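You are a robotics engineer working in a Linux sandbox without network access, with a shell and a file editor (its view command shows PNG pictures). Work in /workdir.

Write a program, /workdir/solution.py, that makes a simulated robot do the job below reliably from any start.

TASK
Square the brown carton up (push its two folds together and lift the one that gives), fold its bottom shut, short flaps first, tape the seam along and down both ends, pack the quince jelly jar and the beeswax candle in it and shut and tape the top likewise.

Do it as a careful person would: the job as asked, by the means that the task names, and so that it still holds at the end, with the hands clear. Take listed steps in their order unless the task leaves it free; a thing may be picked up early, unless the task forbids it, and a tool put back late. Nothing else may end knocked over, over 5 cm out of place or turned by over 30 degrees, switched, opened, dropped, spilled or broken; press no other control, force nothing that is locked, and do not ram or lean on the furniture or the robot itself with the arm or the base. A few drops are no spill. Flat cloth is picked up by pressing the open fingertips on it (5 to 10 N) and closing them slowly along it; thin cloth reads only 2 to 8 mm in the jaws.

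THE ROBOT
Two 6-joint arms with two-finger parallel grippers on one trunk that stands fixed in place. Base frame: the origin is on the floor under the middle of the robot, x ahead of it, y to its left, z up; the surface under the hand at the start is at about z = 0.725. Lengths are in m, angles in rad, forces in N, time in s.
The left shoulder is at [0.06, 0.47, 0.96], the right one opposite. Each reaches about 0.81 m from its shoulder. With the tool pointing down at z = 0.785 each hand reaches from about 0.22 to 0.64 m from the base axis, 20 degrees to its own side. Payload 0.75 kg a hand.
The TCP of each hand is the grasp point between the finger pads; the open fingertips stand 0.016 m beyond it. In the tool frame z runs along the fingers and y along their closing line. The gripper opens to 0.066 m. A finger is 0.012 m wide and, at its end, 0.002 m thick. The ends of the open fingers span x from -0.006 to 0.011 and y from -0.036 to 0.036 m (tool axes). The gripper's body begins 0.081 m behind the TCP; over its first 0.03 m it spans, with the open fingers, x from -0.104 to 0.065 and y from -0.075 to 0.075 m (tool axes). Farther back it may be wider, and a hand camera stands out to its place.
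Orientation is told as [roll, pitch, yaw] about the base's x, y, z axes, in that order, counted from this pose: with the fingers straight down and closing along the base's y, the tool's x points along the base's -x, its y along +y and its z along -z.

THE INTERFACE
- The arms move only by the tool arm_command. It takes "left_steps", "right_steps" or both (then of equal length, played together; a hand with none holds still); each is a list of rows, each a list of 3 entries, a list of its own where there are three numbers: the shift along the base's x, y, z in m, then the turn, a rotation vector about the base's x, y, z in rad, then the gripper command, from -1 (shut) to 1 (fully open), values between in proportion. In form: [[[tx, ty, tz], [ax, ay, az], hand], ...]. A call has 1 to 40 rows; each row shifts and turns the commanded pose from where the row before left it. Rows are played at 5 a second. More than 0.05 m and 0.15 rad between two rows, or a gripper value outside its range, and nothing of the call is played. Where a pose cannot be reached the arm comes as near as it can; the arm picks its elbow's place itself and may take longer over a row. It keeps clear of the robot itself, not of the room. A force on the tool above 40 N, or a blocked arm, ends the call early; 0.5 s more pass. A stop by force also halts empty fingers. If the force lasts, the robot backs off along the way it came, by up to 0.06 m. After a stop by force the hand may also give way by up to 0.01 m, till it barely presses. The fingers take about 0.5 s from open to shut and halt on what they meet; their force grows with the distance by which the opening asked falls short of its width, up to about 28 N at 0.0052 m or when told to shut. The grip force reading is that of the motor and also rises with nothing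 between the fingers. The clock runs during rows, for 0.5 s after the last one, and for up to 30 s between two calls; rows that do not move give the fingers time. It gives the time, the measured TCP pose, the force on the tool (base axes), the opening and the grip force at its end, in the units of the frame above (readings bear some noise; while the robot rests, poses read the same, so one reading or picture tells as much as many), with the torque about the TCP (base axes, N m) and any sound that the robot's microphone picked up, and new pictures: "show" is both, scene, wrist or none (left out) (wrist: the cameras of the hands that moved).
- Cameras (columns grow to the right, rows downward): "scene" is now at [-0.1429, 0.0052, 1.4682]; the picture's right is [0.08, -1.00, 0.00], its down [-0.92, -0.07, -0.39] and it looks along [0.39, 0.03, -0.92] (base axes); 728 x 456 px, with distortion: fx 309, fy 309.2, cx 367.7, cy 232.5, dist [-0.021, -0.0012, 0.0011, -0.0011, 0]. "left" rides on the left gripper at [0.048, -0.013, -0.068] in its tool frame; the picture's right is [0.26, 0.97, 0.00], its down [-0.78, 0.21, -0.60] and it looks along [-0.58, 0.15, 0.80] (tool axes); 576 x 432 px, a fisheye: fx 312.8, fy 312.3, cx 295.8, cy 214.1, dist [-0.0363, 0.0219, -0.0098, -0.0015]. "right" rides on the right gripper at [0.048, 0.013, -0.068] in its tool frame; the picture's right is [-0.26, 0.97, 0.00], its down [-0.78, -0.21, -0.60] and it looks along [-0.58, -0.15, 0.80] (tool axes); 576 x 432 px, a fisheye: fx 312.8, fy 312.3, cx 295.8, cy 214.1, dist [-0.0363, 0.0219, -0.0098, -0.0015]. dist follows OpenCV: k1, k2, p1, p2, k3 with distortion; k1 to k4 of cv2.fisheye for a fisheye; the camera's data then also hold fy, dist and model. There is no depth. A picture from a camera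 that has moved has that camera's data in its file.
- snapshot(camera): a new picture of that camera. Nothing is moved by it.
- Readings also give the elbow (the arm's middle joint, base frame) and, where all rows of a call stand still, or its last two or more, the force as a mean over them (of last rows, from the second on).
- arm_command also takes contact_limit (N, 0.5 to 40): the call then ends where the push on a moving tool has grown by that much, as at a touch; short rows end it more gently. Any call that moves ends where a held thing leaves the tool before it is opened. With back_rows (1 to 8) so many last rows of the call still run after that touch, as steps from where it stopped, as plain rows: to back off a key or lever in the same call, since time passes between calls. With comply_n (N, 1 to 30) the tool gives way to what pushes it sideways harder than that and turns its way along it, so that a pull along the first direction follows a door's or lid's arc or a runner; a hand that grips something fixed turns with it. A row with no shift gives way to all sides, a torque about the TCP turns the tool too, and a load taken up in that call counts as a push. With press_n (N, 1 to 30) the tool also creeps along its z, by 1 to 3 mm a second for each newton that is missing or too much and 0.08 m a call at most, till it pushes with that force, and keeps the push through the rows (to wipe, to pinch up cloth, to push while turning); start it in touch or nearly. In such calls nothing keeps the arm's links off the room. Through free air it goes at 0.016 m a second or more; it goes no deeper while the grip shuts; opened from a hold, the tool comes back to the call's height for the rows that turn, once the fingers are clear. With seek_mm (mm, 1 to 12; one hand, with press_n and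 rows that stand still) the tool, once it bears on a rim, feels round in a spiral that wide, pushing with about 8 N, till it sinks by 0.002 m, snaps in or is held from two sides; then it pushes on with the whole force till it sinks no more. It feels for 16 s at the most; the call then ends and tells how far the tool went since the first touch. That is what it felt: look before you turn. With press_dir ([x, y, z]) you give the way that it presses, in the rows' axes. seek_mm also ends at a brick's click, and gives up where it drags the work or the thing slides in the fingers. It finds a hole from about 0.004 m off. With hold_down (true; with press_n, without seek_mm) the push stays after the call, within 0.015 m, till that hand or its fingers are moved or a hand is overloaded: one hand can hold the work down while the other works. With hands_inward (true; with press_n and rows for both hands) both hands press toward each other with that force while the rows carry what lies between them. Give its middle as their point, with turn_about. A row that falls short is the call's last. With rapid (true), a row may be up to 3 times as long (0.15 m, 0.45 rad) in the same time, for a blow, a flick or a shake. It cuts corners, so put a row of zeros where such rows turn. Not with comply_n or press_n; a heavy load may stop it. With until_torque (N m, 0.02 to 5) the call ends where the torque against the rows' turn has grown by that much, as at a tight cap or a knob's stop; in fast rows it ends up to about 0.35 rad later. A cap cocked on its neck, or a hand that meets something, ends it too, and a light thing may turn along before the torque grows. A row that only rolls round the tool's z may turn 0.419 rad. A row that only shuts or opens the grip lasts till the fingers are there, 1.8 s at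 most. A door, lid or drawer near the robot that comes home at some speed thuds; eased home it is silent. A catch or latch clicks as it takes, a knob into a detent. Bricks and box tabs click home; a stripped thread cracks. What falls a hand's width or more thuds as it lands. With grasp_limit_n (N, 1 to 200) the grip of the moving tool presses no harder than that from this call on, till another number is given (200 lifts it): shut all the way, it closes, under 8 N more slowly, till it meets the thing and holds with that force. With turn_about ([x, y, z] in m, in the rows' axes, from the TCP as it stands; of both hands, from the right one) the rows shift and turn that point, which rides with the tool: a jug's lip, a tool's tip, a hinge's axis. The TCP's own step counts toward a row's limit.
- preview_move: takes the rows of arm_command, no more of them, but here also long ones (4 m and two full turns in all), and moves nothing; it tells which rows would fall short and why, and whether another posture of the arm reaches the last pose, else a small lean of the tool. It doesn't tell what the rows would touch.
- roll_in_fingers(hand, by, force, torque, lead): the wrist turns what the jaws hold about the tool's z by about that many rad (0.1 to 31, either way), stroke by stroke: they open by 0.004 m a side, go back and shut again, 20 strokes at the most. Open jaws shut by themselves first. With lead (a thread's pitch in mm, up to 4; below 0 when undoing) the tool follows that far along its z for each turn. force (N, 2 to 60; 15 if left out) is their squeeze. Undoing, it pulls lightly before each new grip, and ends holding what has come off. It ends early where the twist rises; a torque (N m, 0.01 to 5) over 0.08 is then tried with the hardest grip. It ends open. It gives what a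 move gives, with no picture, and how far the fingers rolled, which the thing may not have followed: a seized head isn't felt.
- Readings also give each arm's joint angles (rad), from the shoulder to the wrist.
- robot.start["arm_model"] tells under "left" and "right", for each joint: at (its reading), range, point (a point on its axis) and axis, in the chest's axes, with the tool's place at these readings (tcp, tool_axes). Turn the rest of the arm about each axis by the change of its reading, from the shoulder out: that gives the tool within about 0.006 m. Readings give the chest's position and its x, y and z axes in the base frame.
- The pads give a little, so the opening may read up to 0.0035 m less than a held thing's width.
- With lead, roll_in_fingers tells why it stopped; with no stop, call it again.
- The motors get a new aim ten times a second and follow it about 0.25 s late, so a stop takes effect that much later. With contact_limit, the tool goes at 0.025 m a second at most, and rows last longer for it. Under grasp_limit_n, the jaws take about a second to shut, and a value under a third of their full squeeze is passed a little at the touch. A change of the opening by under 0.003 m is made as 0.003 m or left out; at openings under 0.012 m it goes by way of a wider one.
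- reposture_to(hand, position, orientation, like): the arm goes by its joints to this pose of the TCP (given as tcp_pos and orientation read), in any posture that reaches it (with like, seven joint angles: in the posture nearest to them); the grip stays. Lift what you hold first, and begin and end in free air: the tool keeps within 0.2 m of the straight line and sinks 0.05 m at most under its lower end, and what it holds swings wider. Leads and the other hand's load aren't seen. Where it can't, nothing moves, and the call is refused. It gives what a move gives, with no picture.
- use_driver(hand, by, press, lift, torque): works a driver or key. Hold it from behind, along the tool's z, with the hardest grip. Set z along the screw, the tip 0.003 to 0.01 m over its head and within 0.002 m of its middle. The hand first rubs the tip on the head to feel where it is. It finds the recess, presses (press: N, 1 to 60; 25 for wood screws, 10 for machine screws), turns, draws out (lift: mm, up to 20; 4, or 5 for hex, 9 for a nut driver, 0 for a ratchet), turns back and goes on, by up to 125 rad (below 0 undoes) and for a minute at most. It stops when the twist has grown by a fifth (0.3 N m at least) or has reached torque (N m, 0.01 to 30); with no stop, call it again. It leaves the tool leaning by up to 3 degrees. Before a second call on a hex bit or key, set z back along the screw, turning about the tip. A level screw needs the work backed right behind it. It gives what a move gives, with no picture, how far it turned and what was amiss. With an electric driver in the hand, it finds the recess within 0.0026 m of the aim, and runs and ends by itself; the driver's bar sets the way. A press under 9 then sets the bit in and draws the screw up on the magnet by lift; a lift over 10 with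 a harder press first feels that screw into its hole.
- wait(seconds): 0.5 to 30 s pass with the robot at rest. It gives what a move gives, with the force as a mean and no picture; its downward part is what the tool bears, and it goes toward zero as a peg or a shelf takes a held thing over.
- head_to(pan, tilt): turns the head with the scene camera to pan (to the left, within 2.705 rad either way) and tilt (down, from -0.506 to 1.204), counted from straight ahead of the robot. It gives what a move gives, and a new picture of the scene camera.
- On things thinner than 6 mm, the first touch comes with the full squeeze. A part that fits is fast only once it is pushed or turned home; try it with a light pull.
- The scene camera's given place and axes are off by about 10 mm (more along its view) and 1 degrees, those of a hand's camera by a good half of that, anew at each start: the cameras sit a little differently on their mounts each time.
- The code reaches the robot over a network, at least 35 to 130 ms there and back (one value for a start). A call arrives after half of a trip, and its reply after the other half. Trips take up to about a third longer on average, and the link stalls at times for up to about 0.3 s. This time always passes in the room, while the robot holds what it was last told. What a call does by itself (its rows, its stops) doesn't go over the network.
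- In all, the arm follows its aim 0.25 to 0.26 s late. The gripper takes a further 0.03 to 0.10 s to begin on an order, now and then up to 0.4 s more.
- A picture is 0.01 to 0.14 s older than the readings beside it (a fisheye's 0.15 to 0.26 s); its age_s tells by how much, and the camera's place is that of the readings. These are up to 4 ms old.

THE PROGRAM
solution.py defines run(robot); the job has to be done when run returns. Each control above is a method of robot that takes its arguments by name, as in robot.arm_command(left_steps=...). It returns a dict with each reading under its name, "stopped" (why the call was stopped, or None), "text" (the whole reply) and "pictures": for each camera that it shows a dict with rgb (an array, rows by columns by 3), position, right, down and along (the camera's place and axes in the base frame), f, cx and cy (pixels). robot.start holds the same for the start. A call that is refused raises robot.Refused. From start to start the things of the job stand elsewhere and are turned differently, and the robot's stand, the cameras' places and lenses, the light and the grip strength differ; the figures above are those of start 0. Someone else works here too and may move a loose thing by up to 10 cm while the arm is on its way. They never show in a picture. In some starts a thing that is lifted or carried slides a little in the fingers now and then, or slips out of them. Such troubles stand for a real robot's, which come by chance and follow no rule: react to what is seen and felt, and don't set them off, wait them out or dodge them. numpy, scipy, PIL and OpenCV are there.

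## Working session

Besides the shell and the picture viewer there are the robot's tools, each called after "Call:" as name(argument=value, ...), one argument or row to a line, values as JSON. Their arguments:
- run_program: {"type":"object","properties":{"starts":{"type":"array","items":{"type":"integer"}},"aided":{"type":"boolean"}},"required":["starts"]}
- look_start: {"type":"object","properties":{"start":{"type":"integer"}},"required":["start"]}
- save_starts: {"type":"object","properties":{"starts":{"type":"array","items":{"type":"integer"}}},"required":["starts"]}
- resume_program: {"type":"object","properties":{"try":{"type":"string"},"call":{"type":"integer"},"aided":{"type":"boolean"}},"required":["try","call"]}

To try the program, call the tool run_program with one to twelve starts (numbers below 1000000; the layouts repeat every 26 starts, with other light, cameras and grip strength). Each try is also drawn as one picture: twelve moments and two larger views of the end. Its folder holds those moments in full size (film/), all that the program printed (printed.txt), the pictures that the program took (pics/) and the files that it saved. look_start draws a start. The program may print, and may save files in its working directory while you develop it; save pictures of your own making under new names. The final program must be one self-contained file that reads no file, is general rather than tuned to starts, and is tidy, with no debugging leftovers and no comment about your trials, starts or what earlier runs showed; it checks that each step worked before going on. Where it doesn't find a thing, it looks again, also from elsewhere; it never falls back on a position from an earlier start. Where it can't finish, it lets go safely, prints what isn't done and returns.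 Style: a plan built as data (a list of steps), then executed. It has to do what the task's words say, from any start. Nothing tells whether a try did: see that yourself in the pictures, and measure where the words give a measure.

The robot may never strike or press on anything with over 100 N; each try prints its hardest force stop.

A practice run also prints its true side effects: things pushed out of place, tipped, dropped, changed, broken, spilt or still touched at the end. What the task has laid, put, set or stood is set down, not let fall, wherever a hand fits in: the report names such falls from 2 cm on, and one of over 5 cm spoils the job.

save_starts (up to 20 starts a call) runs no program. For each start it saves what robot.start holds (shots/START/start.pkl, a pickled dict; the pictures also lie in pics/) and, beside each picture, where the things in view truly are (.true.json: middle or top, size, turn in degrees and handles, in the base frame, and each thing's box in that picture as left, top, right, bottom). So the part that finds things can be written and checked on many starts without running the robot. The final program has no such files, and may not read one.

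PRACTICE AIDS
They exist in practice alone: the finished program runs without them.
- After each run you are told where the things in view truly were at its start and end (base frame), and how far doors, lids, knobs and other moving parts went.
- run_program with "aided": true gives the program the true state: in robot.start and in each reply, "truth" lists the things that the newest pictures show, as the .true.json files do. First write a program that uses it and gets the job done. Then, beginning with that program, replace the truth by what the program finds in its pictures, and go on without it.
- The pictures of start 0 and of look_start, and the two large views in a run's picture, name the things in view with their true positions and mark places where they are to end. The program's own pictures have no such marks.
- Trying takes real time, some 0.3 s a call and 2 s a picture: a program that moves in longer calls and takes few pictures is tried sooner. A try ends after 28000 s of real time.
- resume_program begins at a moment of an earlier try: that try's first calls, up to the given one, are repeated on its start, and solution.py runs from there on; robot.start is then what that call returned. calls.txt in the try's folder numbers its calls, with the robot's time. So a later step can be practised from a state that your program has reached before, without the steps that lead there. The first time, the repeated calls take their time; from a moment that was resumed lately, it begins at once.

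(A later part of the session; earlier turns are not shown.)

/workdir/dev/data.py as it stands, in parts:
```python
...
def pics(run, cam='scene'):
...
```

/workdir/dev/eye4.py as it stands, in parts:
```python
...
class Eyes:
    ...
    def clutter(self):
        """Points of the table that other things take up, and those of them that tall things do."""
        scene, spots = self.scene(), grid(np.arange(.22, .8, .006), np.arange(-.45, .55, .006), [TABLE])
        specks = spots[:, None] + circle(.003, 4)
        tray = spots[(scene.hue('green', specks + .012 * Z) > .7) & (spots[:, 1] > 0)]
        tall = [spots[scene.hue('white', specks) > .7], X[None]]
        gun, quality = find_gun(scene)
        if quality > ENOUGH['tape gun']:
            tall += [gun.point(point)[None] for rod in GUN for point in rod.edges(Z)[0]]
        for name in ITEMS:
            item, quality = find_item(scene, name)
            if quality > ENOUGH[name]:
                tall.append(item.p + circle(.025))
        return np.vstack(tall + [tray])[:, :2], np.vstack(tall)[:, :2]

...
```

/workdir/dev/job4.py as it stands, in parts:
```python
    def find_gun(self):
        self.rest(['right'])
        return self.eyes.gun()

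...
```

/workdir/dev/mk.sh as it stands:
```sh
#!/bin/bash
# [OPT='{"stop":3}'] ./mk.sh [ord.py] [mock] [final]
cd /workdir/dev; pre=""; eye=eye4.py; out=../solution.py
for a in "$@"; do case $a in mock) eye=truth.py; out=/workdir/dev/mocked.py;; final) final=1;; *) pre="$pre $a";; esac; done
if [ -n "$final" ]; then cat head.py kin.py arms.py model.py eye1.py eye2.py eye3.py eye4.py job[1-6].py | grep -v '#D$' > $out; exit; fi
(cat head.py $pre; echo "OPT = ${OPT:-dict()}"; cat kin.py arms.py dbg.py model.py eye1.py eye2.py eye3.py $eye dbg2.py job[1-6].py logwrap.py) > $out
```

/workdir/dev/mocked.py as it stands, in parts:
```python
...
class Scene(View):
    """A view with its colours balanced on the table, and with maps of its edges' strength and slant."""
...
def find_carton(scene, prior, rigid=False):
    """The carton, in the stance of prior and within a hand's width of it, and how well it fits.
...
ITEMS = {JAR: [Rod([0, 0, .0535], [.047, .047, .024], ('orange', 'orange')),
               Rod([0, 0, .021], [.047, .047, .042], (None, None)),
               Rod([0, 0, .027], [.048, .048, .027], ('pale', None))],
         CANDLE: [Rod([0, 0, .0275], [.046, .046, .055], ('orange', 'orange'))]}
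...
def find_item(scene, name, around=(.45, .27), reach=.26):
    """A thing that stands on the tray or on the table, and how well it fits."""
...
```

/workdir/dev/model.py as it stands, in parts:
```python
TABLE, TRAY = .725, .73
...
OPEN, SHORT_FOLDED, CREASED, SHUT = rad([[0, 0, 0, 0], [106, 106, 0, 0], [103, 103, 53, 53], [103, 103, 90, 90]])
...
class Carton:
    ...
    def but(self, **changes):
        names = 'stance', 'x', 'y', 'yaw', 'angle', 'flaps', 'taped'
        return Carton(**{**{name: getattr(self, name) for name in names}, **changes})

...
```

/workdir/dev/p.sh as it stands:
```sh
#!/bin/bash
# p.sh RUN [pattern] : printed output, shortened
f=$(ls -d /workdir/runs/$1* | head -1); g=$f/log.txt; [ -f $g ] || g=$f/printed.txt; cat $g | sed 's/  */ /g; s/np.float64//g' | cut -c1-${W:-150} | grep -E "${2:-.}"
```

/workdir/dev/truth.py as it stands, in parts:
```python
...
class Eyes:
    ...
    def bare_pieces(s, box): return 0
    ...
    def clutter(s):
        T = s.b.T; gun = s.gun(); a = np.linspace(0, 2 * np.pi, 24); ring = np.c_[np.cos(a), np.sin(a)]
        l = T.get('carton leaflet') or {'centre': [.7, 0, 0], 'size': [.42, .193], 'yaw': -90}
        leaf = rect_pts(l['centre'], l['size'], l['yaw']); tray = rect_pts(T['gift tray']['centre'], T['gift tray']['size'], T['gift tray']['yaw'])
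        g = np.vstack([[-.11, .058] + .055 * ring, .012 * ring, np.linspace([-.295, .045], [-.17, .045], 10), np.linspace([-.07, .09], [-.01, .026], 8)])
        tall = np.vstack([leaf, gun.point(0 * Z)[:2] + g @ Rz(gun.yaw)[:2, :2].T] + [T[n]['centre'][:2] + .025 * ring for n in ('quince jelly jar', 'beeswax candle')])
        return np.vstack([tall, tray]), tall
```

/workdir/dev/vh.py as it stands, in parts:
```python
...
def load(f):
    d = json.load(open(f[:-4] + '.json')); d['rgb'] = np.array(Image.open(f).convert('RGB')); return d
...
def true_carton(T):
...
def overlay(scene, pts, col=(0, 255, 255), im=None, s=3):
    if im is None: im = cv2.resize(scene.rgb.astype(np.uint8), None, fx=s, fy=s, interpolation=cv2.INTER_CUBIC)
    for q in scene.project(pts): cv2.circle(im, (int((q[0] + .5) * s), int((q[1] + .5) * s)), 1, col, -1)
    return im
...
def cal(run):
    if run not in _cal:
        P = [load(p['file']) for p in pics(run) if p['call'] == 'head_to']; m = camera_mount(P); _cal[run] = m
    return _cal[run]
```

```bash
cd /workdir/dev && cat > t30.py <<'EOF'
from vh import *
class FE(Eyes):
    def __init__(s, m, f): s.mount=m; s.f=f
    def scene(s, camera='scene'): return Scene(load(s.f), s.mount*(camera=='scene'))
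if __name__=='__main__':
  ims=[]
  for run in ('078_start7','078_start15','075_start4','080_start15'):
    m=cal(run); P=pics(run); p=[p for p in P if p['call']=='head_to'][-1]
    e=FE(m,p['file']); t=time.time(); low,tall=e.clutter(); print(run,time.time()-t,len(low),len(tall))
    sc=e.scene(); im=overlay(sc,np.c_[low,np.full(len(low),TABLE)],s=2); im=overlay(sc,np.c_[tall,np.full(len(tall),TABLE)],(255,0,0),im,s=2); ims.append(im[200:800,250:1200])
    for p in P:
        if p['step'] in('take_gun',):
            g,q=find_gun(Scene(load(p['file']),m)); print(p['file'][-13:-10],p['step'],p['last']['right_tcp_pos'],g.p,round(q,2))
        if p['step'] in ('straighten','look','tape_near_end','fold_long','hold_shut'):
            c=true_carton(p['truth'])
            if c is None or c.stance=='lying': continue
            print(p['file'][-13:-10],p['step'],np.degrees(c.flaps).round(),p['last']['right_tcp_pos'],p['last']['left_tcp_pos'])
            if p['step'] in('fold_long','hold_shut'):
                sc=Scene(load(p['file']),m); print('   hyp',[round(find_carton(sc,c.but(flaps=f))[1],2) for f in (CREASED,CREASED*[1,1,1,0],CREASED*[1,1,0,1],SHORT_FOLDED,SHUT)])
            else: print(FE(m,p['file']).bare_pieces(c))
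  Image.fromarray(np.vstack([np.hstack(ims[:2]),np.hstack(ims[2:])])).save('/workdir/v/a.png')
EOF
python3 t30.py
```

```text
078_start7 0.6462063789367676 1828 1208/workdir/dev/eye3.py:21: RuntimeWarning: invalid value encountered in divide
  outline = outline / np.linalg.norm(outline, self.power) * self.half @ self.axes.T
Traceback (most recent call last):
  File "/workdir/dev/t30.py", line 10, in <module>
    sc=e.scene(); im=overlay(sc,np.c_[low,np.full(len(low),TABLE)],s=2); im=overlay(sc,np.c_[tall,np.full(len(tall),TABLE)],(255,0,0),im,s=2); ims.append(im[200:800,250:1200])
                     ~~~~~~~^^^^^^^^^^^^^^^^^^^^^^^^^^^^^^^^^^^^^^^^^^^
  File "/workdir/dev/vh.py", line 32, in overlay
    for q in scene.project(pts): cv2.circle(im, (int((q[0] + .5) * s), int((q[1] + .5) * s)), 1, col, -1)
                                                 ~~~^^^^^^^^^^^^^^^^^
ValueError: cannot convert float NaN to integer
```

View /workdir/v/a.png

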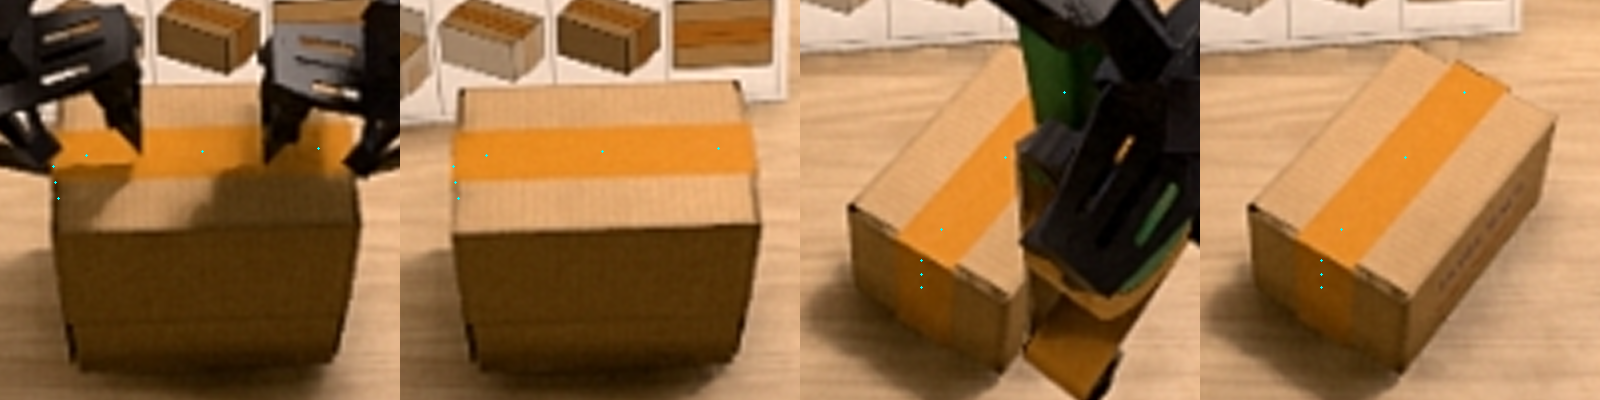

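```bash
cd /workdir/dev && sed -i 's/rod.edges(Z)\[0\]/rod.edges(Y + Z)[0]/' eye4.py && python3 t30.py 2>&1 | cut -c1-220
```

```text
078_start7 0.6797637939453125 1828 1208
199 fold_long [103. 103.   0.   0.] [0.3286, -0.1555, 0.9926] [0.464, 0.0429, 0.9845]
   hyp [np.float64(1.8), np.float64(1.91), np.float64(2.07), np.float64(2.19), np.float64(1.59)]
204 fold_long [103. 103.  91.   3.] [0.3839, -0.0783, 0.9078] [0.4472, 0.0088, 0.9196]
   hyp [np.float64(1.76), np.float64(1.82), np.float64(1.47), np.float64(1.54), np.float64(1.71)]
207 fold_long [112. 112.  92.  92.] [0.3845, -0.0777, 0.9071] [0.4154, -0.0332, 0.9023]
   hyp [np.float64(1.63), np.float64(1.33), np.float64(1.26), np.float64(1.12), np.float64(1.62)]
212 fold_long [103. 103.  54.  52.] [0.3505, -0.4166, 0.9828] [0.35, 0.4167, 0.9919]
   hyp [np.float64(2.08), np.float64(1.59), np.float64(1.61), np.float64(1.14), np.float64(1.82)]
216 take_gun [0.3502, -0.4175, 0.9837] [ 0.361 -0.386  0.754] 3.89
222 take_gun [0.3502, -0.4175, 0.9837] [ 0.361 -0.386  0.754] 3.88
224 take_gun [0.3502, -0.4175, 0.9837] [ 0.361 -0.386  0.754] 3.89
226 take_gun [0.2881, -0.4026, 0.9523] [ 0.361 -0.386  0.754] 3.82
236 take_gun [0.4576, -0.4059, 0.9878] [0.324 0.005 0.754] 1.23
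309 tape_near_end [103. 103.  91.  91.] [0.1727, 0.1202, 1.0576] [0.44, -0.0235, 0.9108]
   tape [0.57 0.59 0.59 0.59 0.59 0.59 0.59 0.59 0.6  0.6  0.6  0.6  0.54 0.47] [0.27 0.28 0.47 0.44 0.4  0.39 0.39 0.41 0.41 0.41 0.42 0.41 0.27 0.29]
1
316 tape_near_end [103. 103.  91.  91.] [0.1986, 0.1019, 1.029] [0.4401, -0.0236, 0.9107]
   tape [0.35 0.44 0.57 0.58 0.59 0.59 0.59 0.6  0.59 0.6  0.6  0.59 0.32 0.31] [0.48 0.5  0.5  0.52 0.44 0.39 0.39 0.4  0.41 0.41 0.42 0.41 0.5  0.46]
4
327 tape_near_end [103. 103.  91.  91.] [0.2077, -0.0626, 1.1446] [0.3517, 0.4166, 0.9943]
   tape [0.59 0.59 0.6  0.6  0.6  0.6  0.6  0.54 0.43 0.42 0.38 0.31 0.6  0.58] [0.41 0.42 0.42 0.42 0.39 0.45 0.44 0.32 0.29 0.25 0.24 0.24 0.42 0.43]
4
344 straighten [103. 103.  91.  91.] [0.4863, -0.1506, 0.9625] [0.2436, 0.0213, 0.9701]
   tape [0.14 0.28 0.28 0.29 0.37 0.44 0.54 0.6  0.6  0.6  0.6  0.59 0.34 0.38] [0.12 0.27 0.29 0.28 0.29 0.3  0.27 0.39 0.4  0.39 0.38 0.36 0.23 0.33]
8
350 straighten [103. 103.  91.  91.] [0.4541, -0.1077, 0.9119] [0.326, -0.0196, 0.92]
   tape [0.32 0.3  0.21 0.22 0.3  0.2  0.19 0.16 0.32 0.29 0.28 0.4  0.17 0.25] [0.33 0.33 0.34 0.33 0.11 0.28 0.26 0.27 0.28 0.26 0.26 0.36 0.3  0.3 ]
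13
352 straighten [103. 103.  91.  91.] [0.4466, -0.1003, 0.9172] [0.3717, 0.0346, 0.9287]
   tape [0.54 0.53 0.34 0.5  0.54 0.55 0.55 0.55 0.54 0.46 0.44 0.47 0.47 0.52] [0.34 0.4  0.36 0.43 0.42 0.31 0.35 0.41 0.39 0.39 0.36 0.35 0.35 0.32]
2
354 straighten [103. 103.  91.  91.] [0.4356, -0.0787, 0.9186] [0.4299, 0.0754, 0.9279]
   tape [0.5  0.5  0.5  0.52 0.53 0.53 0.52 0.5  0.47 0.48 0.5  0.52 0.42 0.4 ] [0.44 0.44 0.42 0.4  0.44 0.44 0.44 0.43 0.4  0.28 0.39 0.42 0.4  0.46]
2
356 straighten [103. 103.  91.  91.] [0.4325, -0.0774, 0.9023] [0.4303, 0.078, 0.9089]
   tape [0.6  0.62 0.6  0.57 0.62 0.62 0.61 0.59 0.5  0.43 0.57 0.59 0.44 0.46] [0.39 0.4  0.3  0.38 0.41 0.4  0.41 0.41 0.37 0.33 0.32 0.32 0.34 0.42]
3
360 straighten [103. 103.  91.  91.] [0.3519, -0.4175, 0.9874] [0.3487, 0.4169, 0.9952]
   tape [0.62 0.63 0.62 0.62 0.62 0.62 0.62 0.61 0.61 0.61 0.6  0.6  0.5  0.48] [0.4  0.42 0.42 0.42 0.42 0.42 0.42 0.42 0.43 0.43 0.43 0.42 0.36 0.45]
1
478 fold_long [103. 103.   1.   1.] [0.3561, -0.1469, 0.9262] [0.4951, 0.0484, 0.9197]
   hyp [np.float64(1.59), np.float64(1.72), np.float64(2.09), np.float64(2.13), np.float64(1.41)]
483 fold_long [103. 103.  91.   2.] [0.4143, -0.0691, 0.8435] [0.471, 0.0155, 0.8573]
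   hyp [np.float64(1.53), np.float64(1.68), np.float64(1.24), np.float64(1.4), np.float64(1.49)]
487 fold_long [107. 107.  92.  92.] [0.4148, -0.0686, 0.8431] [0.4497, -0.0216, 0.8398]
   hyp [np.float64(1.49), np.float64(1.2), np.float64(1.12), np.float64(0.83), np.float64(1.49)]
492 fold_long [103. 103.  54.  52.] [0.3499, -0.4156, 0.9838] [0.3531, 0.4125, 0.9972]
   hyp [np.float64(2.04), np.float64(1.68), np.float64(1.5), np.float64(1.2), np.float64(1.82)]
495 take_gun [0.3499, -0.4156, 0.9839] [ 0.361 -0.391  0.754] 3.89
501 take_gun [0.3499, -0.4157, 0.9839] [ 0.361 -0.391  0.754] 3.92
503 take_gun [0.3499, -0.4156, 0.9839] [ 0.361 -0.391  0.754] 3.9
505 take_gun [0.289, -0.4074, 0.9536] [ 0.361 -0.391  0.754] 3.85
514 take_gun [0.4601, -0.4126, 0.9872] [0.36  0.014 0.754] 0.95
599 tape_near_end [106. 106.  91.  92.] [0.2073, 0.1306, 0.9951] [0.4638, -0.013, 0.8471]
   tape [0.59 0.59 0.6  0.6  0.6  0.6  0.6  0.6  0.6  0.61 0.61 0.61 0.53 0.53] [0.28 0.37 0.48 0.41 0.39 0.38 0.4  0.41 0.41 0.42 0.42 0.42 0.29 0.31]
0
605 tape_near_end [106. 106.  91.  91.] [0.2334, 0.1149, 0.9603] [0.4637, -0.013, 0.8471]
   tape [0.4  0.53 0.59 0.6  0.6  0.6  0.6  0.6  0.6  0.61 0.61 0.61 0.33 0.33] [0.48 0.49 0.51 0.49 0.4  0.38 0.4  0.41 0.41 0.42 0.42 0.42 0.49 0.42]
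3
614 tape_near_end [106. 106.  91.  91.] [0.24, -0.0503, 1.0762] [0.3515, 0.4163, 1.0029]
   tape [0.6  0.6  0.6  0.6  0.6  0.57 0.46 0.37 0.35 0.28 0.18 0.17 0.6  0.59] [0.41 0.42 0.42 0.41 0.44 0.41 0.3  0.28 0.29 0.28 0.25 0.22 0.43 0.45]
6
633 look [106. 106.  91.  91.] [0.3479, -0.4177, 0.983] [0.3512, 0.4171, 1.0026]
   tape [0.6  0.6  0.6  0.6  0.6  0.6  0.6  0.61 0.61 0.61 0.61 0.61 0.6  0.59] [0.4  0.42 0.42 0.42 0.42 0.43 0.43 0.43 0.43 0.43 0.43 0.42 0.42 0.44]
0
078_start15 0.6492013931274414 1823 1182
167 fold_long [114. 114.   1.   0.] [0.3216, -0.1436, 0.9936] [0.4725, 0.0437, 0.9854]
   hyp [np.float64(1.75), np.float64(1.9), np.float64(2.02), np.float64(2.15), np.float64(1.77)]
173 fold_long [103. 103.  91.   0.] [0.3798, -0.0706, 0.902] [0.4464, 0.013, 0.9149]
   hyp [np.float64(1.67), np.float64(1.79), np.float64(1.49), np.float64(1.6), np.float64(1.55)]
177 fold_long [104. 104.  91.   4.] [0.3791, -0.0722, 0.9013] [0.4532, 0.0036, 0.913]
   hyp [np.float64(1.63), np.float64(1.8), np.float64(1.46), np.float64(1.61), np.float64(1.55)]
182 fold_long [103. 103.  53.   4.] [0.3504, -0.4178, 0.9841] [0.3495, 0.4164, 0.9955]
   hyp [np.float64(2.05), np.float64(2.11), np.float64(1.64), np.float64(1.8), np.float64(1.88)]
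186 take_gun [0.3502, -0.4182, 0.9839] [ 0.364 -0.334  0.754] 3.69
192 take_gun [0.3502, -0.4183, 0.9839] [ 0.364 -0.334  0.754] 3.68
194 take_gun [0.3502, -0.4183, 0.9839] [ 0.364 -0.334  0.754] 3.67
196 take_gun [0.2929, -0.3118, 0.956] [ 0.366 -0.335  0.754] 3.44
207 take_gun [0.4325, -0.4144, 0.9925] [ 0.642 -0.562  0.754] 1.43
075_start4 0.6504580974578857 1821 1167
Traceback (most recent call last):
  File "/workdir/dev/t30.py", line 8, in <module>
    m=cal(run); P=pics(run); p=[p for p in P if p['call']=='head_to'][-1]
  File "/workdir/dev/vh.py", line 40, in cal
    P = [load(p['file']) for p in pics(run) if p['call'] == 'head_to']; m = camera_mount(P); _cal[run] = m
                                                                            ~~~~~~~~~~~~^^^
  File "/workdir/dev/eye1.py", line 85, in camera_mount
    mount = least_squares(misses, mount, loss='cauchy' if reach < 20 else 'soft_l1', x_scale=.01).x
            ~~~~~~~~~~~~~^^^^^^^^^^^^^^^^^^^^^^^^^^^^^^^^^^^^^^^^^^^^^^^^^^^^^^^^^^^^^^^^^^^^^^^^
  File "/workdir/dev/eye1.py", line 84, in misses
    return np.r_[np.concatenate(off) / (reach / 10), mount / [.02, .02, .03, .04, .04, .04]]
                 ~~~~~~~~~~~~~~^^^^^
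ValueError: need at least one array to concatenate
```

View /workdir/v/a.png

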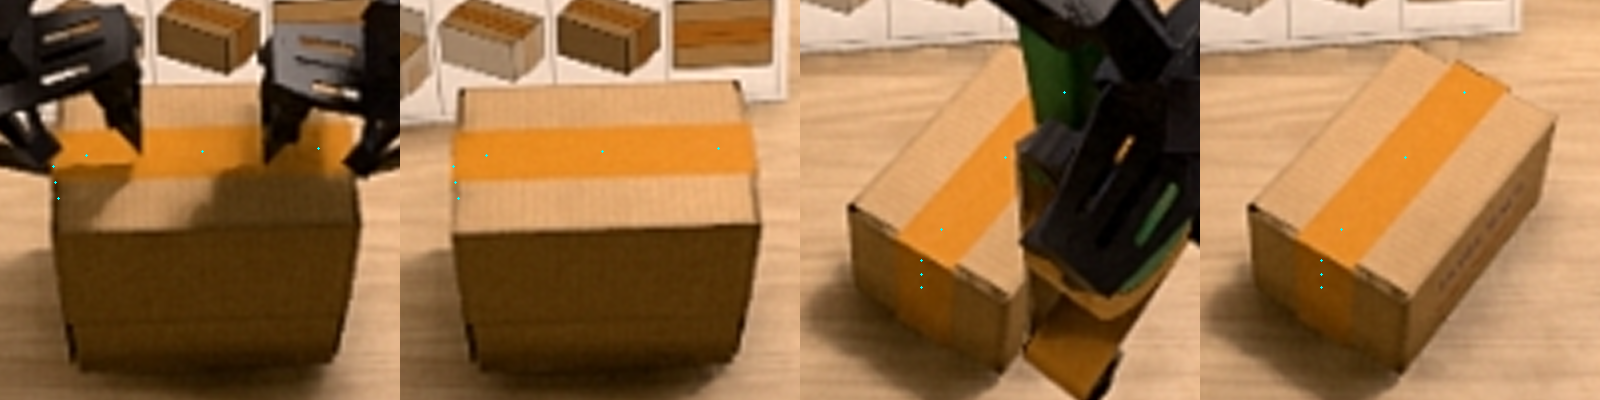

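```bash
cd /workdir/dev && cat > t31.py <<'EOF'
from t30 import *
ims=[]
for run in ('078_start7','078_start15'):
    m=cal(run); P=pics(run); p=[p for p in P if p['call']=='head_to'][-1]
    e=FE(m,p['file']); low,tall=e.clutter()
    sc=e.scene(); im=overlay(sc,np.c_[low,np.full(len(low),TABLE)],s=2); im=overlay(sc,np.c_[tall,np.full(len(tall),TABLE)],(255,0,0),im,s=2); ims.append(im[150:700,330:1130])
    for n in ITEMS: it,q=find_item(sc,n); print(n,it.p,q,p['truth'][n]['centre'])
Image.fromarray(np.hstack(ims)).save('/workdir/v/a.png')
EOF
python3 t31.py; ./mk.sh
```

```text
quince jelly jar [0.427 0.293 0.73 ] 3.836942715308063 [0.427, 0.293, 0.763]
beeswax candle [0.342 0.32  0.73 ] 3.931180695193645 [0.341, 0.319, 0.76]
quince jelly jar [0.443 0.326 0.73 ] 3.8138164353645947 [0.443, 0.326, 0.763]
beeswax candle [0.354 0.315 0.73 ] 3.8131260371242486 [0.354, 0.314, 0.76]
```

View /workdir/v/a.png

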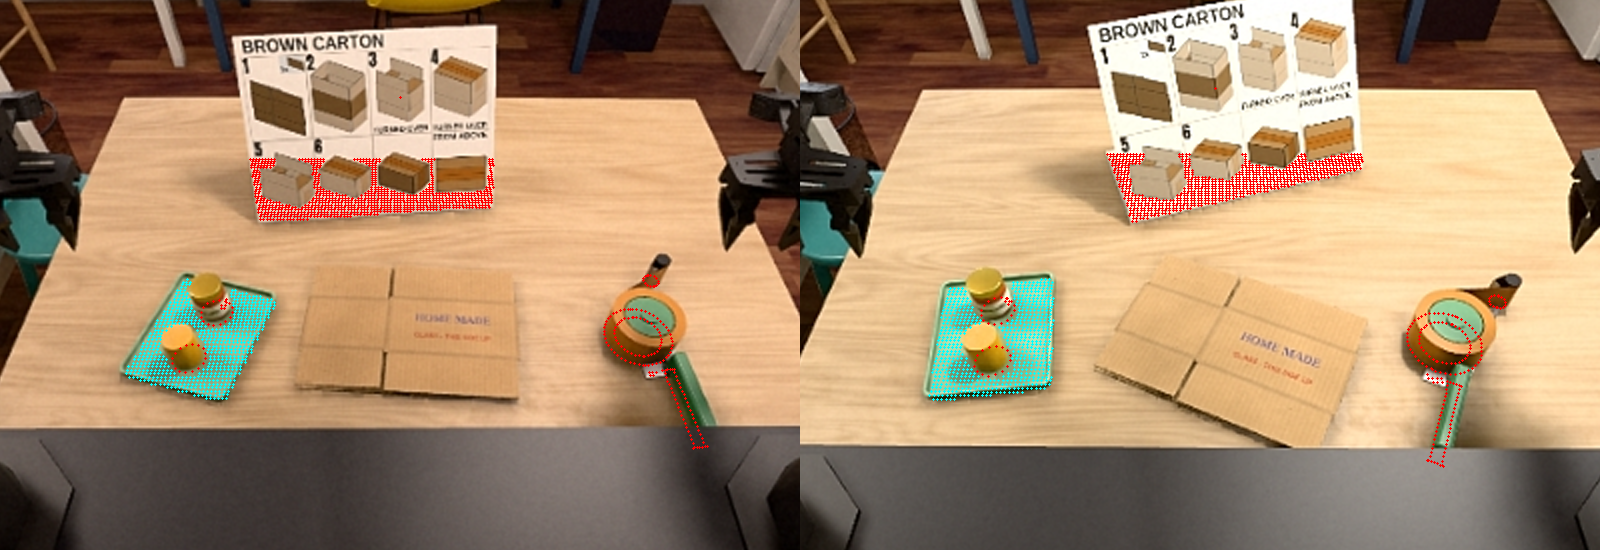

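Call:
run_program(
  starts=[7],
  aided=true,
)

```text
start 7: the program ran to its end; ended at 938 s after 546 calls; force stops 0; side effects: none; picture: runs/081_start7/film.png
truly, at the start (base frame, m): brown carton middle [0.4, 0.05, 0.727], turned -94.0 degrees; quince jelly jar middle [0.427, 0.293, 0.763], turned -106.0 degrees; brown carton inside top [0.355, 0.053, 0.793], turned -94.0 degrees; beeswax candle middle [0.341, 0.319, 0.76], turned -16.0 degrees; brown carton back bottom flap middle [0.307, -0.074, 0.735], turned to 0.0 degrees (shut 90.0, open 0.0); brown carton front bottom flap middle [0.316, 0.056, 0.727], turned to 0.0 degrees (shut 90.0, open 0.0); brown carton left bottom flap middle [0.322, 0.091, 0.733], turned to 0.0 degrees (shut 90.0, open 0.0); brown carton back wall middle [0.391, -0.079, 0.735], turned to 178.0 degrees (shut 90.0, open 0.0); brown carton left wall middle [0.402, 0.085, 0.733], turned to 2.0 degrees (shut 90.0, open 0.0); gift tray middle [0.384, 0.306, 0.732], turned -106.0 degrees; brown carton back top flap middle [0.475, -0.085, 0.735], turned to 0.0 degrees (shut 90.0, open 0.0); brown carton front top flap middle [0.483, 0.045, 0.727], turned to 0.0 degrees (shut 90.0, open 0.0); brown carton left top flap middle [0.482, 0.08, 0.733], turned to 0.0 degrees (shut 90.0, open 0.0); green tape gun middle [0.345, -0.382, 0.754], turned 6.0 degrees
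truly, at the end (base frame, m): brown carton middle [0.462, 0.001, 0.777], turned -36.0 degrees; quince jelly jar middle [0.442, -0.03, 0.762], turned -51.0 degrees; beeswax candle middle [0.405, -0.076, 0.759], turned 37.0 degrees; green tape gun middle [0.344, -0.386, 0.754], turned 4.0 degrees; gift tray middle [0.384, 0.306, 0.732], turned -106.0 degrees; brown carton back wall middle [0.388, -0.111, 0.777], turned to 93.0 degrees (shut 90.0, open 0.0); brown carton back top flap middle [0.408, -0.084, 0.828], turned to 90.6 degrees (shut 90.0, open 0.0); brown carton right top flap middle [0.48, -0.097, 0.817], turned to 103.1 degrees (shut 90.0, open 0.0); brown carton right wall middle [0.507, -0.115, 0.777], turned to 87.0 degrees (shut 90.0, open 0.0); brown carton back bottom flap middle [0.408, -0.084, 0.727], turned to 90.4 degrees (shut 90.0, open 0.0); brown carton right bottom flap middle [0.48, -0.097, 0.737], turned to 100.7 degrees (shut 90.0, open 0.0); brown carton front top flap middle [0.442, -0.026, 0.828], turned to 90.7 degrees (shut 90.0, open 0.0); brown carton left top flap middle [0.37, -0.012, 0.817], turned to 103.1 degrees (shut 90.0, open 0.0)
truly, parts that move: brown carton back bottom flap turns from 90 (shut) to 0 (open) degrees: 0 at the start, -1.5 to 91.1 on the way, 90.4 at the end; brown carton front bottom flap turns from 90 (shut) to 0 (open) degrees: 0 at the start, -1.5 to 91.2 on the way, 90.3 at the end; brown carton left bottom flap turns from 90 (shut) to 0 (open) degrees: 0 at the start, 0 to 172 on the way, 101 at the end; brown carton back wall turns from 90 (shut) to 0 (open) degrees: 178 at the start, 57.8 to 178 on the way, 93 at the end; brown carton left wall turns from 90 (shut) to 0 (open) degrees: 2 at the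 start, 2 to 122.2 on the way, 87 at the end; brown carton back top flap turns from 90 (shut) to 0 (open) degrees: 0 at the start, -1.7 to 90.8 on the way, 90.6 at the end; brown carton front top flap turns from 90 (shut) to 0 (open) degrees: 0 at the start, -2.3 to 90.8 on the way, 90.7 at the end; brown carton left top flap turns from 90 (shut) to 0 (open) degrees: 0 at the start, 0 to 172 on the way, 103.1 at the end
>> try 0.0015 0.007 68.0
Done.
```

View /workdir/runs/081_start7/film.png

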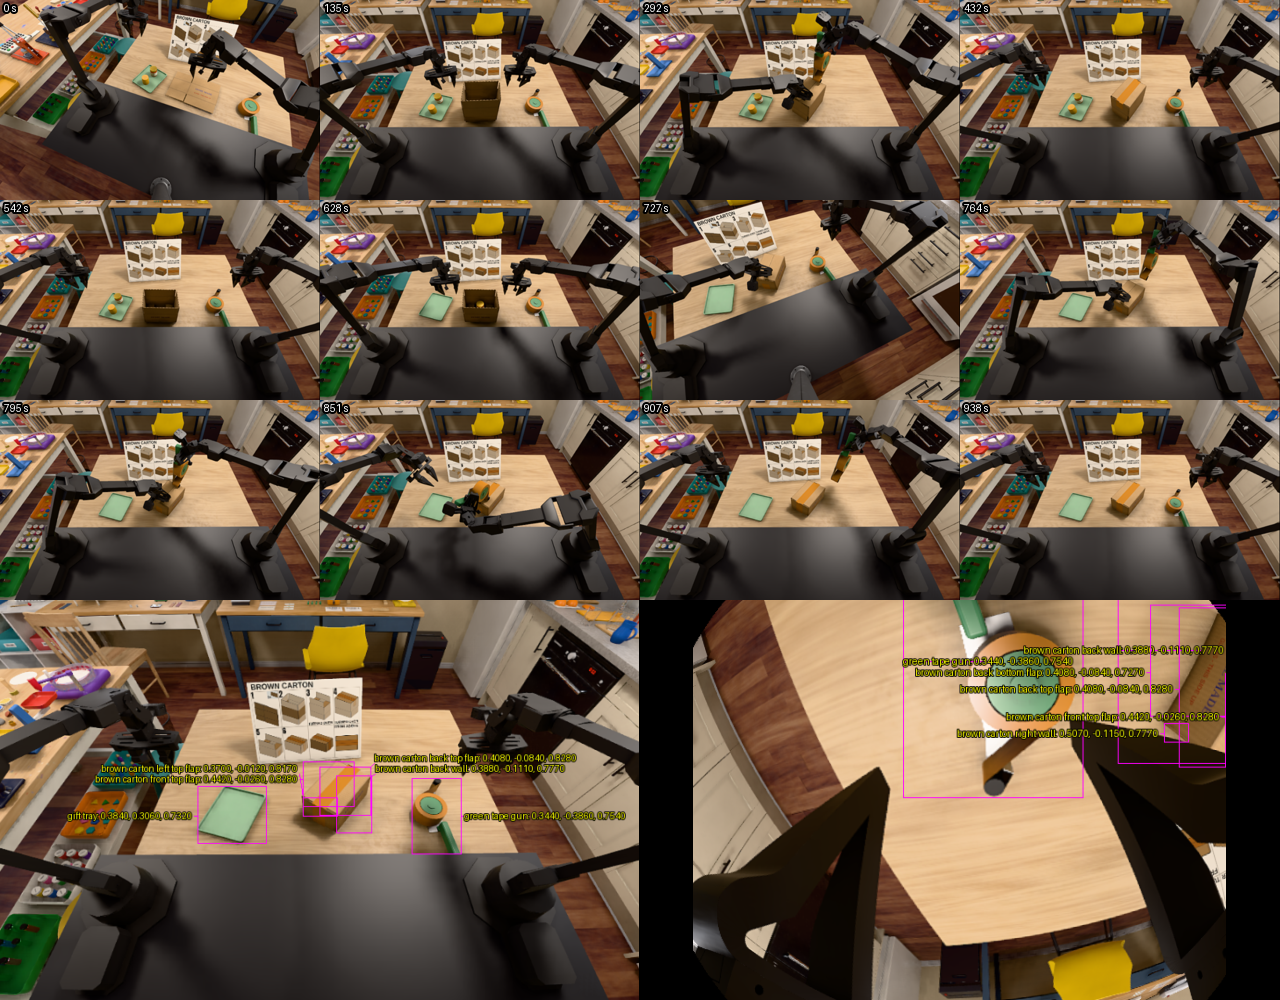

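```bash
cd /workdir/dev; W=135 ./p.sh 081 '====|seen|stayed|held q|STOP|under|tape|sounds|home|harder|Setb|\)\)'
```

```text
==== STEP 0 begin t 1.1
 seen carton lying [ 0.394 -0.013] yaw -93 angle 3 [0. 0. 0.] q 1.69 err [-1. 1. 1. 1.]
==== STEP 1 square t 14.9
 stayed? 3 mm q 1.44
 STOP stopped in row 7 (left hand): the force on the tool changed by as much as was asked; the commanded pose now li
 STOP stopped in row 6 (right hand): the force on the tool changed by as much as was asked; the commanded pose now l
 seen carton lying [ 0.441 -0.048] yaw -91 angle 4 [0. 0. 0.] q 1.68 err [-3. 2. 0. 2.]
 stayed? 4 mm q 1.63
 STOP stopped in row 9 (left hand): the force on the tool changed by as much as was asked; the commanded pose now li
 STOP stopped in row 10 (right hand): the force on the tool changed by as much as was asked; the commanded pose now 
 seen carton lying [ 0.444 -0.014] yaw -87 angle 68 [0. 0. 0.] q 1.82 err [-0. -2. 0. -1.]
==== STEP 2 stand t 93.4
 stayed? 5 mm q 1.17
 STOP stopped in row 10 (left hand): the force on the tool changed by as much as was asked; the commanded pose now l
 seen carton inverted [ 0.331 -0.002] yaw -88 angle 87 [0. 0. 0.] q 2.08 err [-1. 1. -0. 2.]
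==== STEP 3 fold_short t 131.9
 stayed? 1 mm q 2.15
 seen carton inverted [ 0.392 -0.053] yaw -34 angle 87 [106. 0. 0.] q 2.05 err [0. 0. 1. 1.]
==== STEP 4 fold_long t 168.6
 stayed? 5 mm q 1.92
 seen carton inverted [ 0.391 -0.055] yaw -35 angle 88 [103. 53. 53.] q 2.06 err [-1. -1. 0. 1.]
==== STEP 5 hold_shut t 215.9
 stayed? 1 mm q 1.77
 seen carton inverted [ 0.391 -0.056] yaw -34 angle 87 [103. 90. 90.] q 1.57 err [-0. -3. 1. 0.]
==== STEP 6 take_gun t 234.6
 seen gun [ 0.361 -0.386 0.754] yaw 6 q 3.94 err [0. 0. 0.] -0 tilt 0
 gun stayed? 0 mm q 3.86
 held q 2.92 change [ 6. 4. -12.] [-7. 7. 1.] err [-1. -4. 6.]
==== STEP 7 tape_far_end t 268.3
 held q 2.70 change [2. 3. 2.] [ 0. -0. 1.] err [-0. -1. 6.]
 held q 2.74 change [-0. 3. -2.] [0. 0. 1.] err [-1. 1. 4.]
 held q 2.89 change [ 4. 18. -1.] [ 2. -0. 5.] err [-1. -2. 3.]
==== STEP 8 tape_seam t 290.0
 held q 2.71 change [ -1. -10. 3.] [-1. -0. -3.] err [-2. -5. 3.]
 held q 2.62 change [-0. -2. 3.] [-1. -1. -1.] err [-1. -5. 4.]
 held q 2.50 change [ 0. -4. -2.] [ 0. 0. -1.] err [-1. -4. 5.]
 held q 2.45 change [ 1. -2. 1.] [-1. -0. -1.] err [ 0. -5. 2.]
 held q 2.23 change [-2. -7. -1.] [ 3. -0. -1.] err [-1. -5. -2.]
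 held q 2.34 change [-0. 3. 3.] [-1. -0. 1.] err [-2. -5. 3.]
harder 9
==== STEP 9 tape_near_end t 359.0
 held q 2.60 change [ 1. -2. -4.] [ 1. 1. -0.] err [-1. -3. -1.]
 held q 2.49 change [ -2. -22. 1.] [ 5. -2. -6.] err [ 1. -4. -7.]
sounds rrrrrrrrrrrrrrrrrrrrs
==== STEP 10 return_gun t 397.1
 held q 2.88 change [-2. 8. 7.] [ 2. -2. 2.] err [ 1. 0. -7.]
 seen gun [ 0.362 -0.392 0.754] yaw 5 q 3.93 err [0. 1. 0.] -0 tilt 0
 gun off home 6 mm
==== STEP 11 check_tape t 430.5
 seen carton inverted [ 0.39 -0.055] yaw -35 angle 89 [103. 90. 90.] q 1.93 err [-0. -2. 0. 2.]
 tape [0.6 0.6 0.6 0.6 0.6 0.6 0.6 0.6 0.6 0.6 0.6 0.59 0.56 0.59] [0.41 0.42 0.42 0.42 0.42 0.42 0.43 0.43 0.43 0.43 0.43 0.41 0.4 0.4
==== STEP 12 straighten t 433.1
 stayed? 3 mm q 1.39
 seen carton inverted [ 0.442 -0. ] yaw -88 angle 87 [103. 90. 90.] q 2.22 err [ 1. -0. -0. 0.]
==== STEP 13 lay_down t 461.6
 stayed? 1 mm q 1.80
 seen carton lying [ 0.422 -0.011] yaw -90 angle 93 [0. 0. 0.] q 1.90 err [-4. -1. 1. -0.]
==== STEP 14 stand t 492.4
 stayed? 1 mm q 1.41
 seen carton lying [ 0.44 -0.009] yaw -90 angle 92 [0. 0. 0.] q 1.83 err [-3. -2. -0. -1.]
 stayed? 3 mm q 1.23
 STOP stopped in row 11 (left hand): the force on the tool changed by as much as was asked; the commanded pose now l
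 seen carton upright [0.331 0.002] yaw -92 angle 94 [0. 0. 0.] q 2.15 err [-0. 0. -1. 0.]
==== STEP 15 pack t 541.9
 seen quince jelly jar [0.426 0.293 0.73 ] q 3.83 err [-1. -0.] tilt 0
 under hand q 3.73 [-10. -5. 0.]
 seen carton upright [0.328 0. ] yaw -91 angle 92 [0. 0. 0.] q 2.13 err [-2. -1. 0. -1.]
 STOP stopped in row 11 (left hand): the force on the tool changed by as much as was asked; the commanded pose now l
 under hand q 3.43 [-11. -3. -5.]
==== STEP 16 pack t 580.5
 seen beeswax candle [0.341 0.32 0.73 ] q 3.99 err [0. 1.] tilt 0
 under hand q 4.27 [13. 2. 0.]
 seen carton upright [0.331 0.002] yaw -91 angle 93 [0. 0. 0.] q 2.04 err [ 0. 0. -0. -1.]
 STOP stopped in row 10 (left hand): the force on the tool changed by as much as was asked; the commanded pose now l
 under hand q 3.90 [12. 5. -5.]
==== STEP 17 fold_short t 625.3
 stayed? 6 mm q 2.03
 STOP stopped in row 1 (right hand): the held thing left the tool; the commanded pose is now the measured one
 seen carton upright [ 0.421 -0.052] yaw -37 angle 93 [106. 0. 0.] q 2.18 err [-3. -2. 1. 0.]
==== STEP 18 fold_long t 660.7
 stayed? 2 mm q 2.12
 seen carton upright [ 0.422 -0.053] yaw -36 angle 92 [103. 53. 53.] q 2.04 err [-2. -2. 1. -1.]
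==== STEP 19 hold_shut t 706.0
 stayed? 1 mm q 1.64
 not seen carton q 1.23
 seen carton upright [ 0.422 -0.058] yaw -35 angle 92 [103. 90. 90.] q 1.36 err [-2. -5. 2. -1.]
==== STEP 20 take_gun t 730.2
 seen gun [ 0.362 -0.392 0.754] yaw 5 q 3.92 err [0. 1. 0.] -0 tilt 0
 gun stayed? 0 mm q 3.86
 held q 2.91 change [ 6. 6. -20.] [-6. 8. 2.] err [-2. -5. 2.]
==== STEP 21 tape_far_end t 762.1
 held q 2.72 change [1. 2. 2.] [ 1. -0. 1.] err [-0. -1. 2.]
 held q 2.71 change [-0. -1. -0.] [ 0. 0. -0.] err [-1. -1. 2.]
 held q 2.80 change [ 6. 24. -1.] [-0. -0. 7.] err [1. 1. 5.]
==== STEP 22 tape_seam t 788.7
 held q 2.65 change [ -2. -19. 1.] [ 0. -0. -5.] err [ 0. -4. 1.]
 held q 2.44 change [-0. -5. 2.] [ 1. -0. -2.] err [ 2. -2. -1.]
 held q 2.31 change [ 1. -2. -3.] [-1. 0. -1.] err [ 2. -4. -2.]
 held q 2.22 change [ 0. -1. 6.] [-3. -1. -1.] err [ 3. -3. -1.]
harder 9
 held q 2.41 change [ -1. -11. 0.] [ 5. -0. -3.] err [ 3. -13. -3.]
 held q 2.58 change [-3. 3. 0.] [ 1. -0. 1.] err [-0. -9. -2.]
harder 9
==== STEP 23 tape_near_end t 862.5
 held q 2.79 change [-1. 4. -0.] [0. 0. 2.] err [-3. -4. -2.]
 held q 2.55 change [ -3. -24. 4.] [ 5. -2. -6.] err [-1. -3. -6.]
sounds rrrrrrrrrrrrrrrrrrrrsrsrsrrrrrrrrrrrrrrrrrrrrrs
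==== STEP 24 return_gun t 902.3
 held q 3.06 change [ 1. 16. -9.] [-10. 3. 4.] err [ 0. 4. -4.]
 seen gun [ 0.36 -0.391 0.754] yaw 5 q 3.93 err [0. 0. 0.] 1 tilt 0
 gun off home 5 mm
==== STEP 25 check_tape t 935.2
 seen carton upright [ 0.424 -0.056] yaw -37 angle 94 [103. 90. 90.] q 1.76 err [-2. -2. -0. 1.]
 tape [0.59 0.6 0.6 0.6 0.6 0.6 0.6 0.6 0.61 0.61 0.61 0.6 0.59 0.58] [0.4 0.42 0.42 0.42 0.43 0.43 0.43 0.43 0.43 0.43 0.43 0.42 0.43 
==== STEP 26 end t 937.6
```

```bash
cd /workdir/dev && W=135 ./p.sh 081 '====|press|rolled|crease|grip|pinch|hold |down|span|^[0-9]' | sed 's/rrrrrrrrrrrrrrrrrrrrs/…/' | head -90
```

```text
==== STEP 0 begin t 1.1
==== STEP 1 square t 14.9
pressed l t 56.4 p [0.443 0.125 0.739] e [ 0. -0. -1.] [ 0. -0. -0.] F [-3.5, 9.1, 3.7] op 0.0
pressed r t 56.4 p [ 0.441 -0.185 0.761] e [2. 0. 2.] [ 0. -1. 0.] F [-2.9, -7.9, 1.9] op 0.0659
span 0.32829620342477817
7 l t 57.8 p [0.445 0.124 0.739] e [ 2. -1. -1.] [ 0. -0. -0.] F [-3.2, 20.9, 5.3] op 0.0
7 r t 57.8 p [ 0.444 -0.185 0.766] e [ 3. -1. -5.] [-1. -0. 0.] F [-1.5, -20.5, -1.8] op 0.0661
0.001149301638257827
14 l t 58.8 p [0.445 0.124 0.739] e [ 2. -1. -1.] [ 0. -0. -0.] F [-2.6, 17.7, 4.5] op 0.0
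14 r t 58.8 p [ 0.446 -0.184 0.781] e [ 5. -2. -5.] [-0. -1. 0.] F [-0.8, -17.7, -1.8] op 0.0661
0.0011671414998070118
25 l t 60.1 p [0.445 0.123 0.739] e [ 2. -2. -1.] [ 0. -1. -1.] F [-1.9, 16.9, 1.4] op 0.0
25 r t 60.1 p [ 0.452 -0.181 0.804] e [10. -8. -5.] [-1. -1. -0.] F [0.5, -15.7, -0.7] op 0.0661
0.001221735990129258
35 l t 61.5 p [0.445 0.122 0.739] e [ 1. -3. -1.] [-0. -1. -1.] F [1.6, 8.8, -0.3] op 0.0
35 r t 61.5 p [ 0.449 -0.166 0.826] e [ 8. -4. -3.] [-0. -1. 0.] F [1.0, -10.2, -0.3] op 0.0659
0.012445713429782235
rolled l t 66.9 p [0.435 0.127 0.743] e [-8. -6. -2.] [-0. 2. -2.] F [-0.5, 2.7, 1.5] op 0.0
rolled r t 66.9 p [ 0.449 -0.112 0.873] e [7. 1. 2.] [ 0. -1. 0.] F [-1.6, -5.6, 3.9] op 0.0659
==== STEP 2 stand t 93.4
pinch l t 105.8 p [0.339 0.089 0.775] e [-3. -3. 0.] [ 1. -0. -1.] F [-0.9, 0.7, 0.5] op 0.0025
pinch r t 105.8 p [ 0.351 -0.108 0.775] e [0. 3. 0.] [ 0. -0. 1.] F [0.8, 1.0, 1.5] op 0.0023
down l t 119.7 p [0.315 0.101 0.945] e [0. 0. 0.] [0. 0. 0.] F [-2.2, 0.3, -0.5] op 0.0023
down r t 119.7 p [ 0.313 -0.102 0.943] e [0. 0. 0.] [0. 0. 0.] F [-1.6, -1.1, -1.8] op 0.0023
==== STEP 3 fold_short t 131.9
creased l t 151.7 p [0.339 0.098 0.873] e [-0. 4. -3.] [ 0. 0. -0.] F [-0.9, 0.7, 2.3] op 0.0068
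creased r t 151.7 p [ 0.349 -0.103 0.88 ] e [ 2. -5. 4.] [-0. -0. 0.] F [0.0, -0.5, 0.9] op 0.0061
==== STEP 4 fold_long t 168.6
crease right 11 0.048 5.0
crease right 24 0.047 6
crease right 38 0.046 6
crease right 52 0.045 6
crease right 67 0.044 6
crease left 8 0.051 5.0
crease left 12 0.051 6
crease left 28 0.052 8.5
crease left 39 0.051 7.5
crease left 51 0.051 6.5
crease left 60 0.05 6
==== STEP 5 hold_shut t 215.9
hold l t 232.2 p [ 0.335 -0.011 0.91 ] e [-1. 6. 1.] [ 2. 1. -0.] F [0.9, -2.0, 10.5] op 0.037
==== STEP 6 take_gun t 234.6
grip r t 253.9 p [ 0.287 -0.404 0.746] e [-1. 0. -1.] [-0. -0. 0.] F [-0.1, 0.0, 0.7] op 0.0219
==== STEP 7 tape_far_end t 268.3
press -100 -2 -41 F -7 -2 op 0.0222 r
press -99 -1 -41 F -7 -3 op 0.0222 r
press -98 0 -40 F -8 -4 op 0.0222 r
rolled -113 0 -4 F -3 -6 op 0.0224 rrr
==== STEP 8 tape_seam t 290.0
press -93 2 12 F -1 3 op 0.0217 rrrr
rolled -42 6 12 F -1 1 op 0.0217 rrrrrrr
press -48 2 12 F 0 6 op 0.0217 rrrrrrrr
rolled 57 3 11 F -0 -0 op 0.0217 rrrrrrrrrrrrrrr
press 52 1 10 F 1 2 op 0.0217 rrrrrrrrrrrrrrrr
press 50 1 9 F 1 1 op 0.0217 rrrrrrrrrrrrrrrr
rolled 92 2 7 F -3 1 op 0.0217 rrrrrrrrrrrrrrrrrr
==== STEP 9 tape_near_end t 359.0
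press 104 -0 -6 F 8 -4 op 0.0222 rrrrrrrrrrrrrrrrrrr
press 103 -0 -6 F 9 -4 op 0.0222 rrrrrrrrrrrrrrrrrrr
press 103 -1 -7 F 10 -4 op 0.0224 rrrrrrrrrrrrrrrrrrr
rolled 114 -2 -44 F 8 -1 op 0.0226 rrrrrrrrrrrrrrrrrrrr
==== STEP 10 return_gun t 397.1
nose down r t 410.3 p [ 0.347 -0.39 0.898] e [-2. 0. 8.] [0. 1. 0.] F [2.1, 0.7, 0.2] op 0.0217
==== STEP 11 check_tape t 430.5
==== STEP 12 straighten t 433.1
==== STEP 13 lay_down t 461.6
==== STEP 14 stand t 492.4
pinch l t 518.4 p [0.341 0.087 0.778] e [-2. -4. 0.] [-1. -0. -0.] F [-1.4, 0.0, 1.6] op 0.0025
pinch r t 518.4 p [ 0.344 -0.11 0.779] e [0. 1. 1.] [-1. -0. 1.] F [-0.6, 0.5, -0.1] op 0.0025
down l t 530.8 p [0.316 0.101 0.875] e [0. 0. 0.] [0. 0. 0.] F [-0.2, 0.1, -0.7] op 0.0023
down r t 530.8 p [ 0.315 -0.1 0.873] e [0. 0. 0.] [0. 0. 0.] F [-2.0, -1.5, -0.2] op 0.0023
==== STEP 15 pack t 541.9
grip l t 553.6 p [0.426 0.293 0.794] e [-0. 0. -0.] [-0. 0. 0.] F [-1.1, 0.1, 0.8] op 0.0486
down l t 570.1 p [ 0.359 -0. 0.794] e [0. 0. 0.] [0. 0. 0.] F [0.9, 0.8, 1.5] op 0.0488
==== STEP 16 pack t 580.5
grip l t 597.0 p [0.341 0.321 0.789] e [-0. 1. 0.] [0. 0. 0.] F [2.1, 0.0, 5.5] op 0.045
down l t 612.7 p [0.301 0.004 0.789] e [0. 0. 0.] [0. 0. 0.] F [-1.7, 2.5, -0.1] op 0.045
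==== STEP 17 fold_short t 625.3
creased l t 644.5 p [0.348 0.103 0.813] e [ 4. 4. -0.] [ 0. -0. 0.] F [0.2, 2.4, 0.0] op 0.0065
creased r t 644.5 p [ 0.34 -0.098 0.813] e [ 3. -4. -0.] [-0. 0. -0.] F [-0.9, -3.7, -0.1] op 0.0067
==== STEP 18 fold_long t 660.7
crease right 14 0.047 5.0
crease right 27 0.046 6
crease right 43 0.046 6
crease right 60 0.046 6
crease right 77 0.046 6
crease left 9 0.047 5.0
crease left 11 0.044 6
crease left 23 0.046 8.5
crease left 32 0.046 7.5
```

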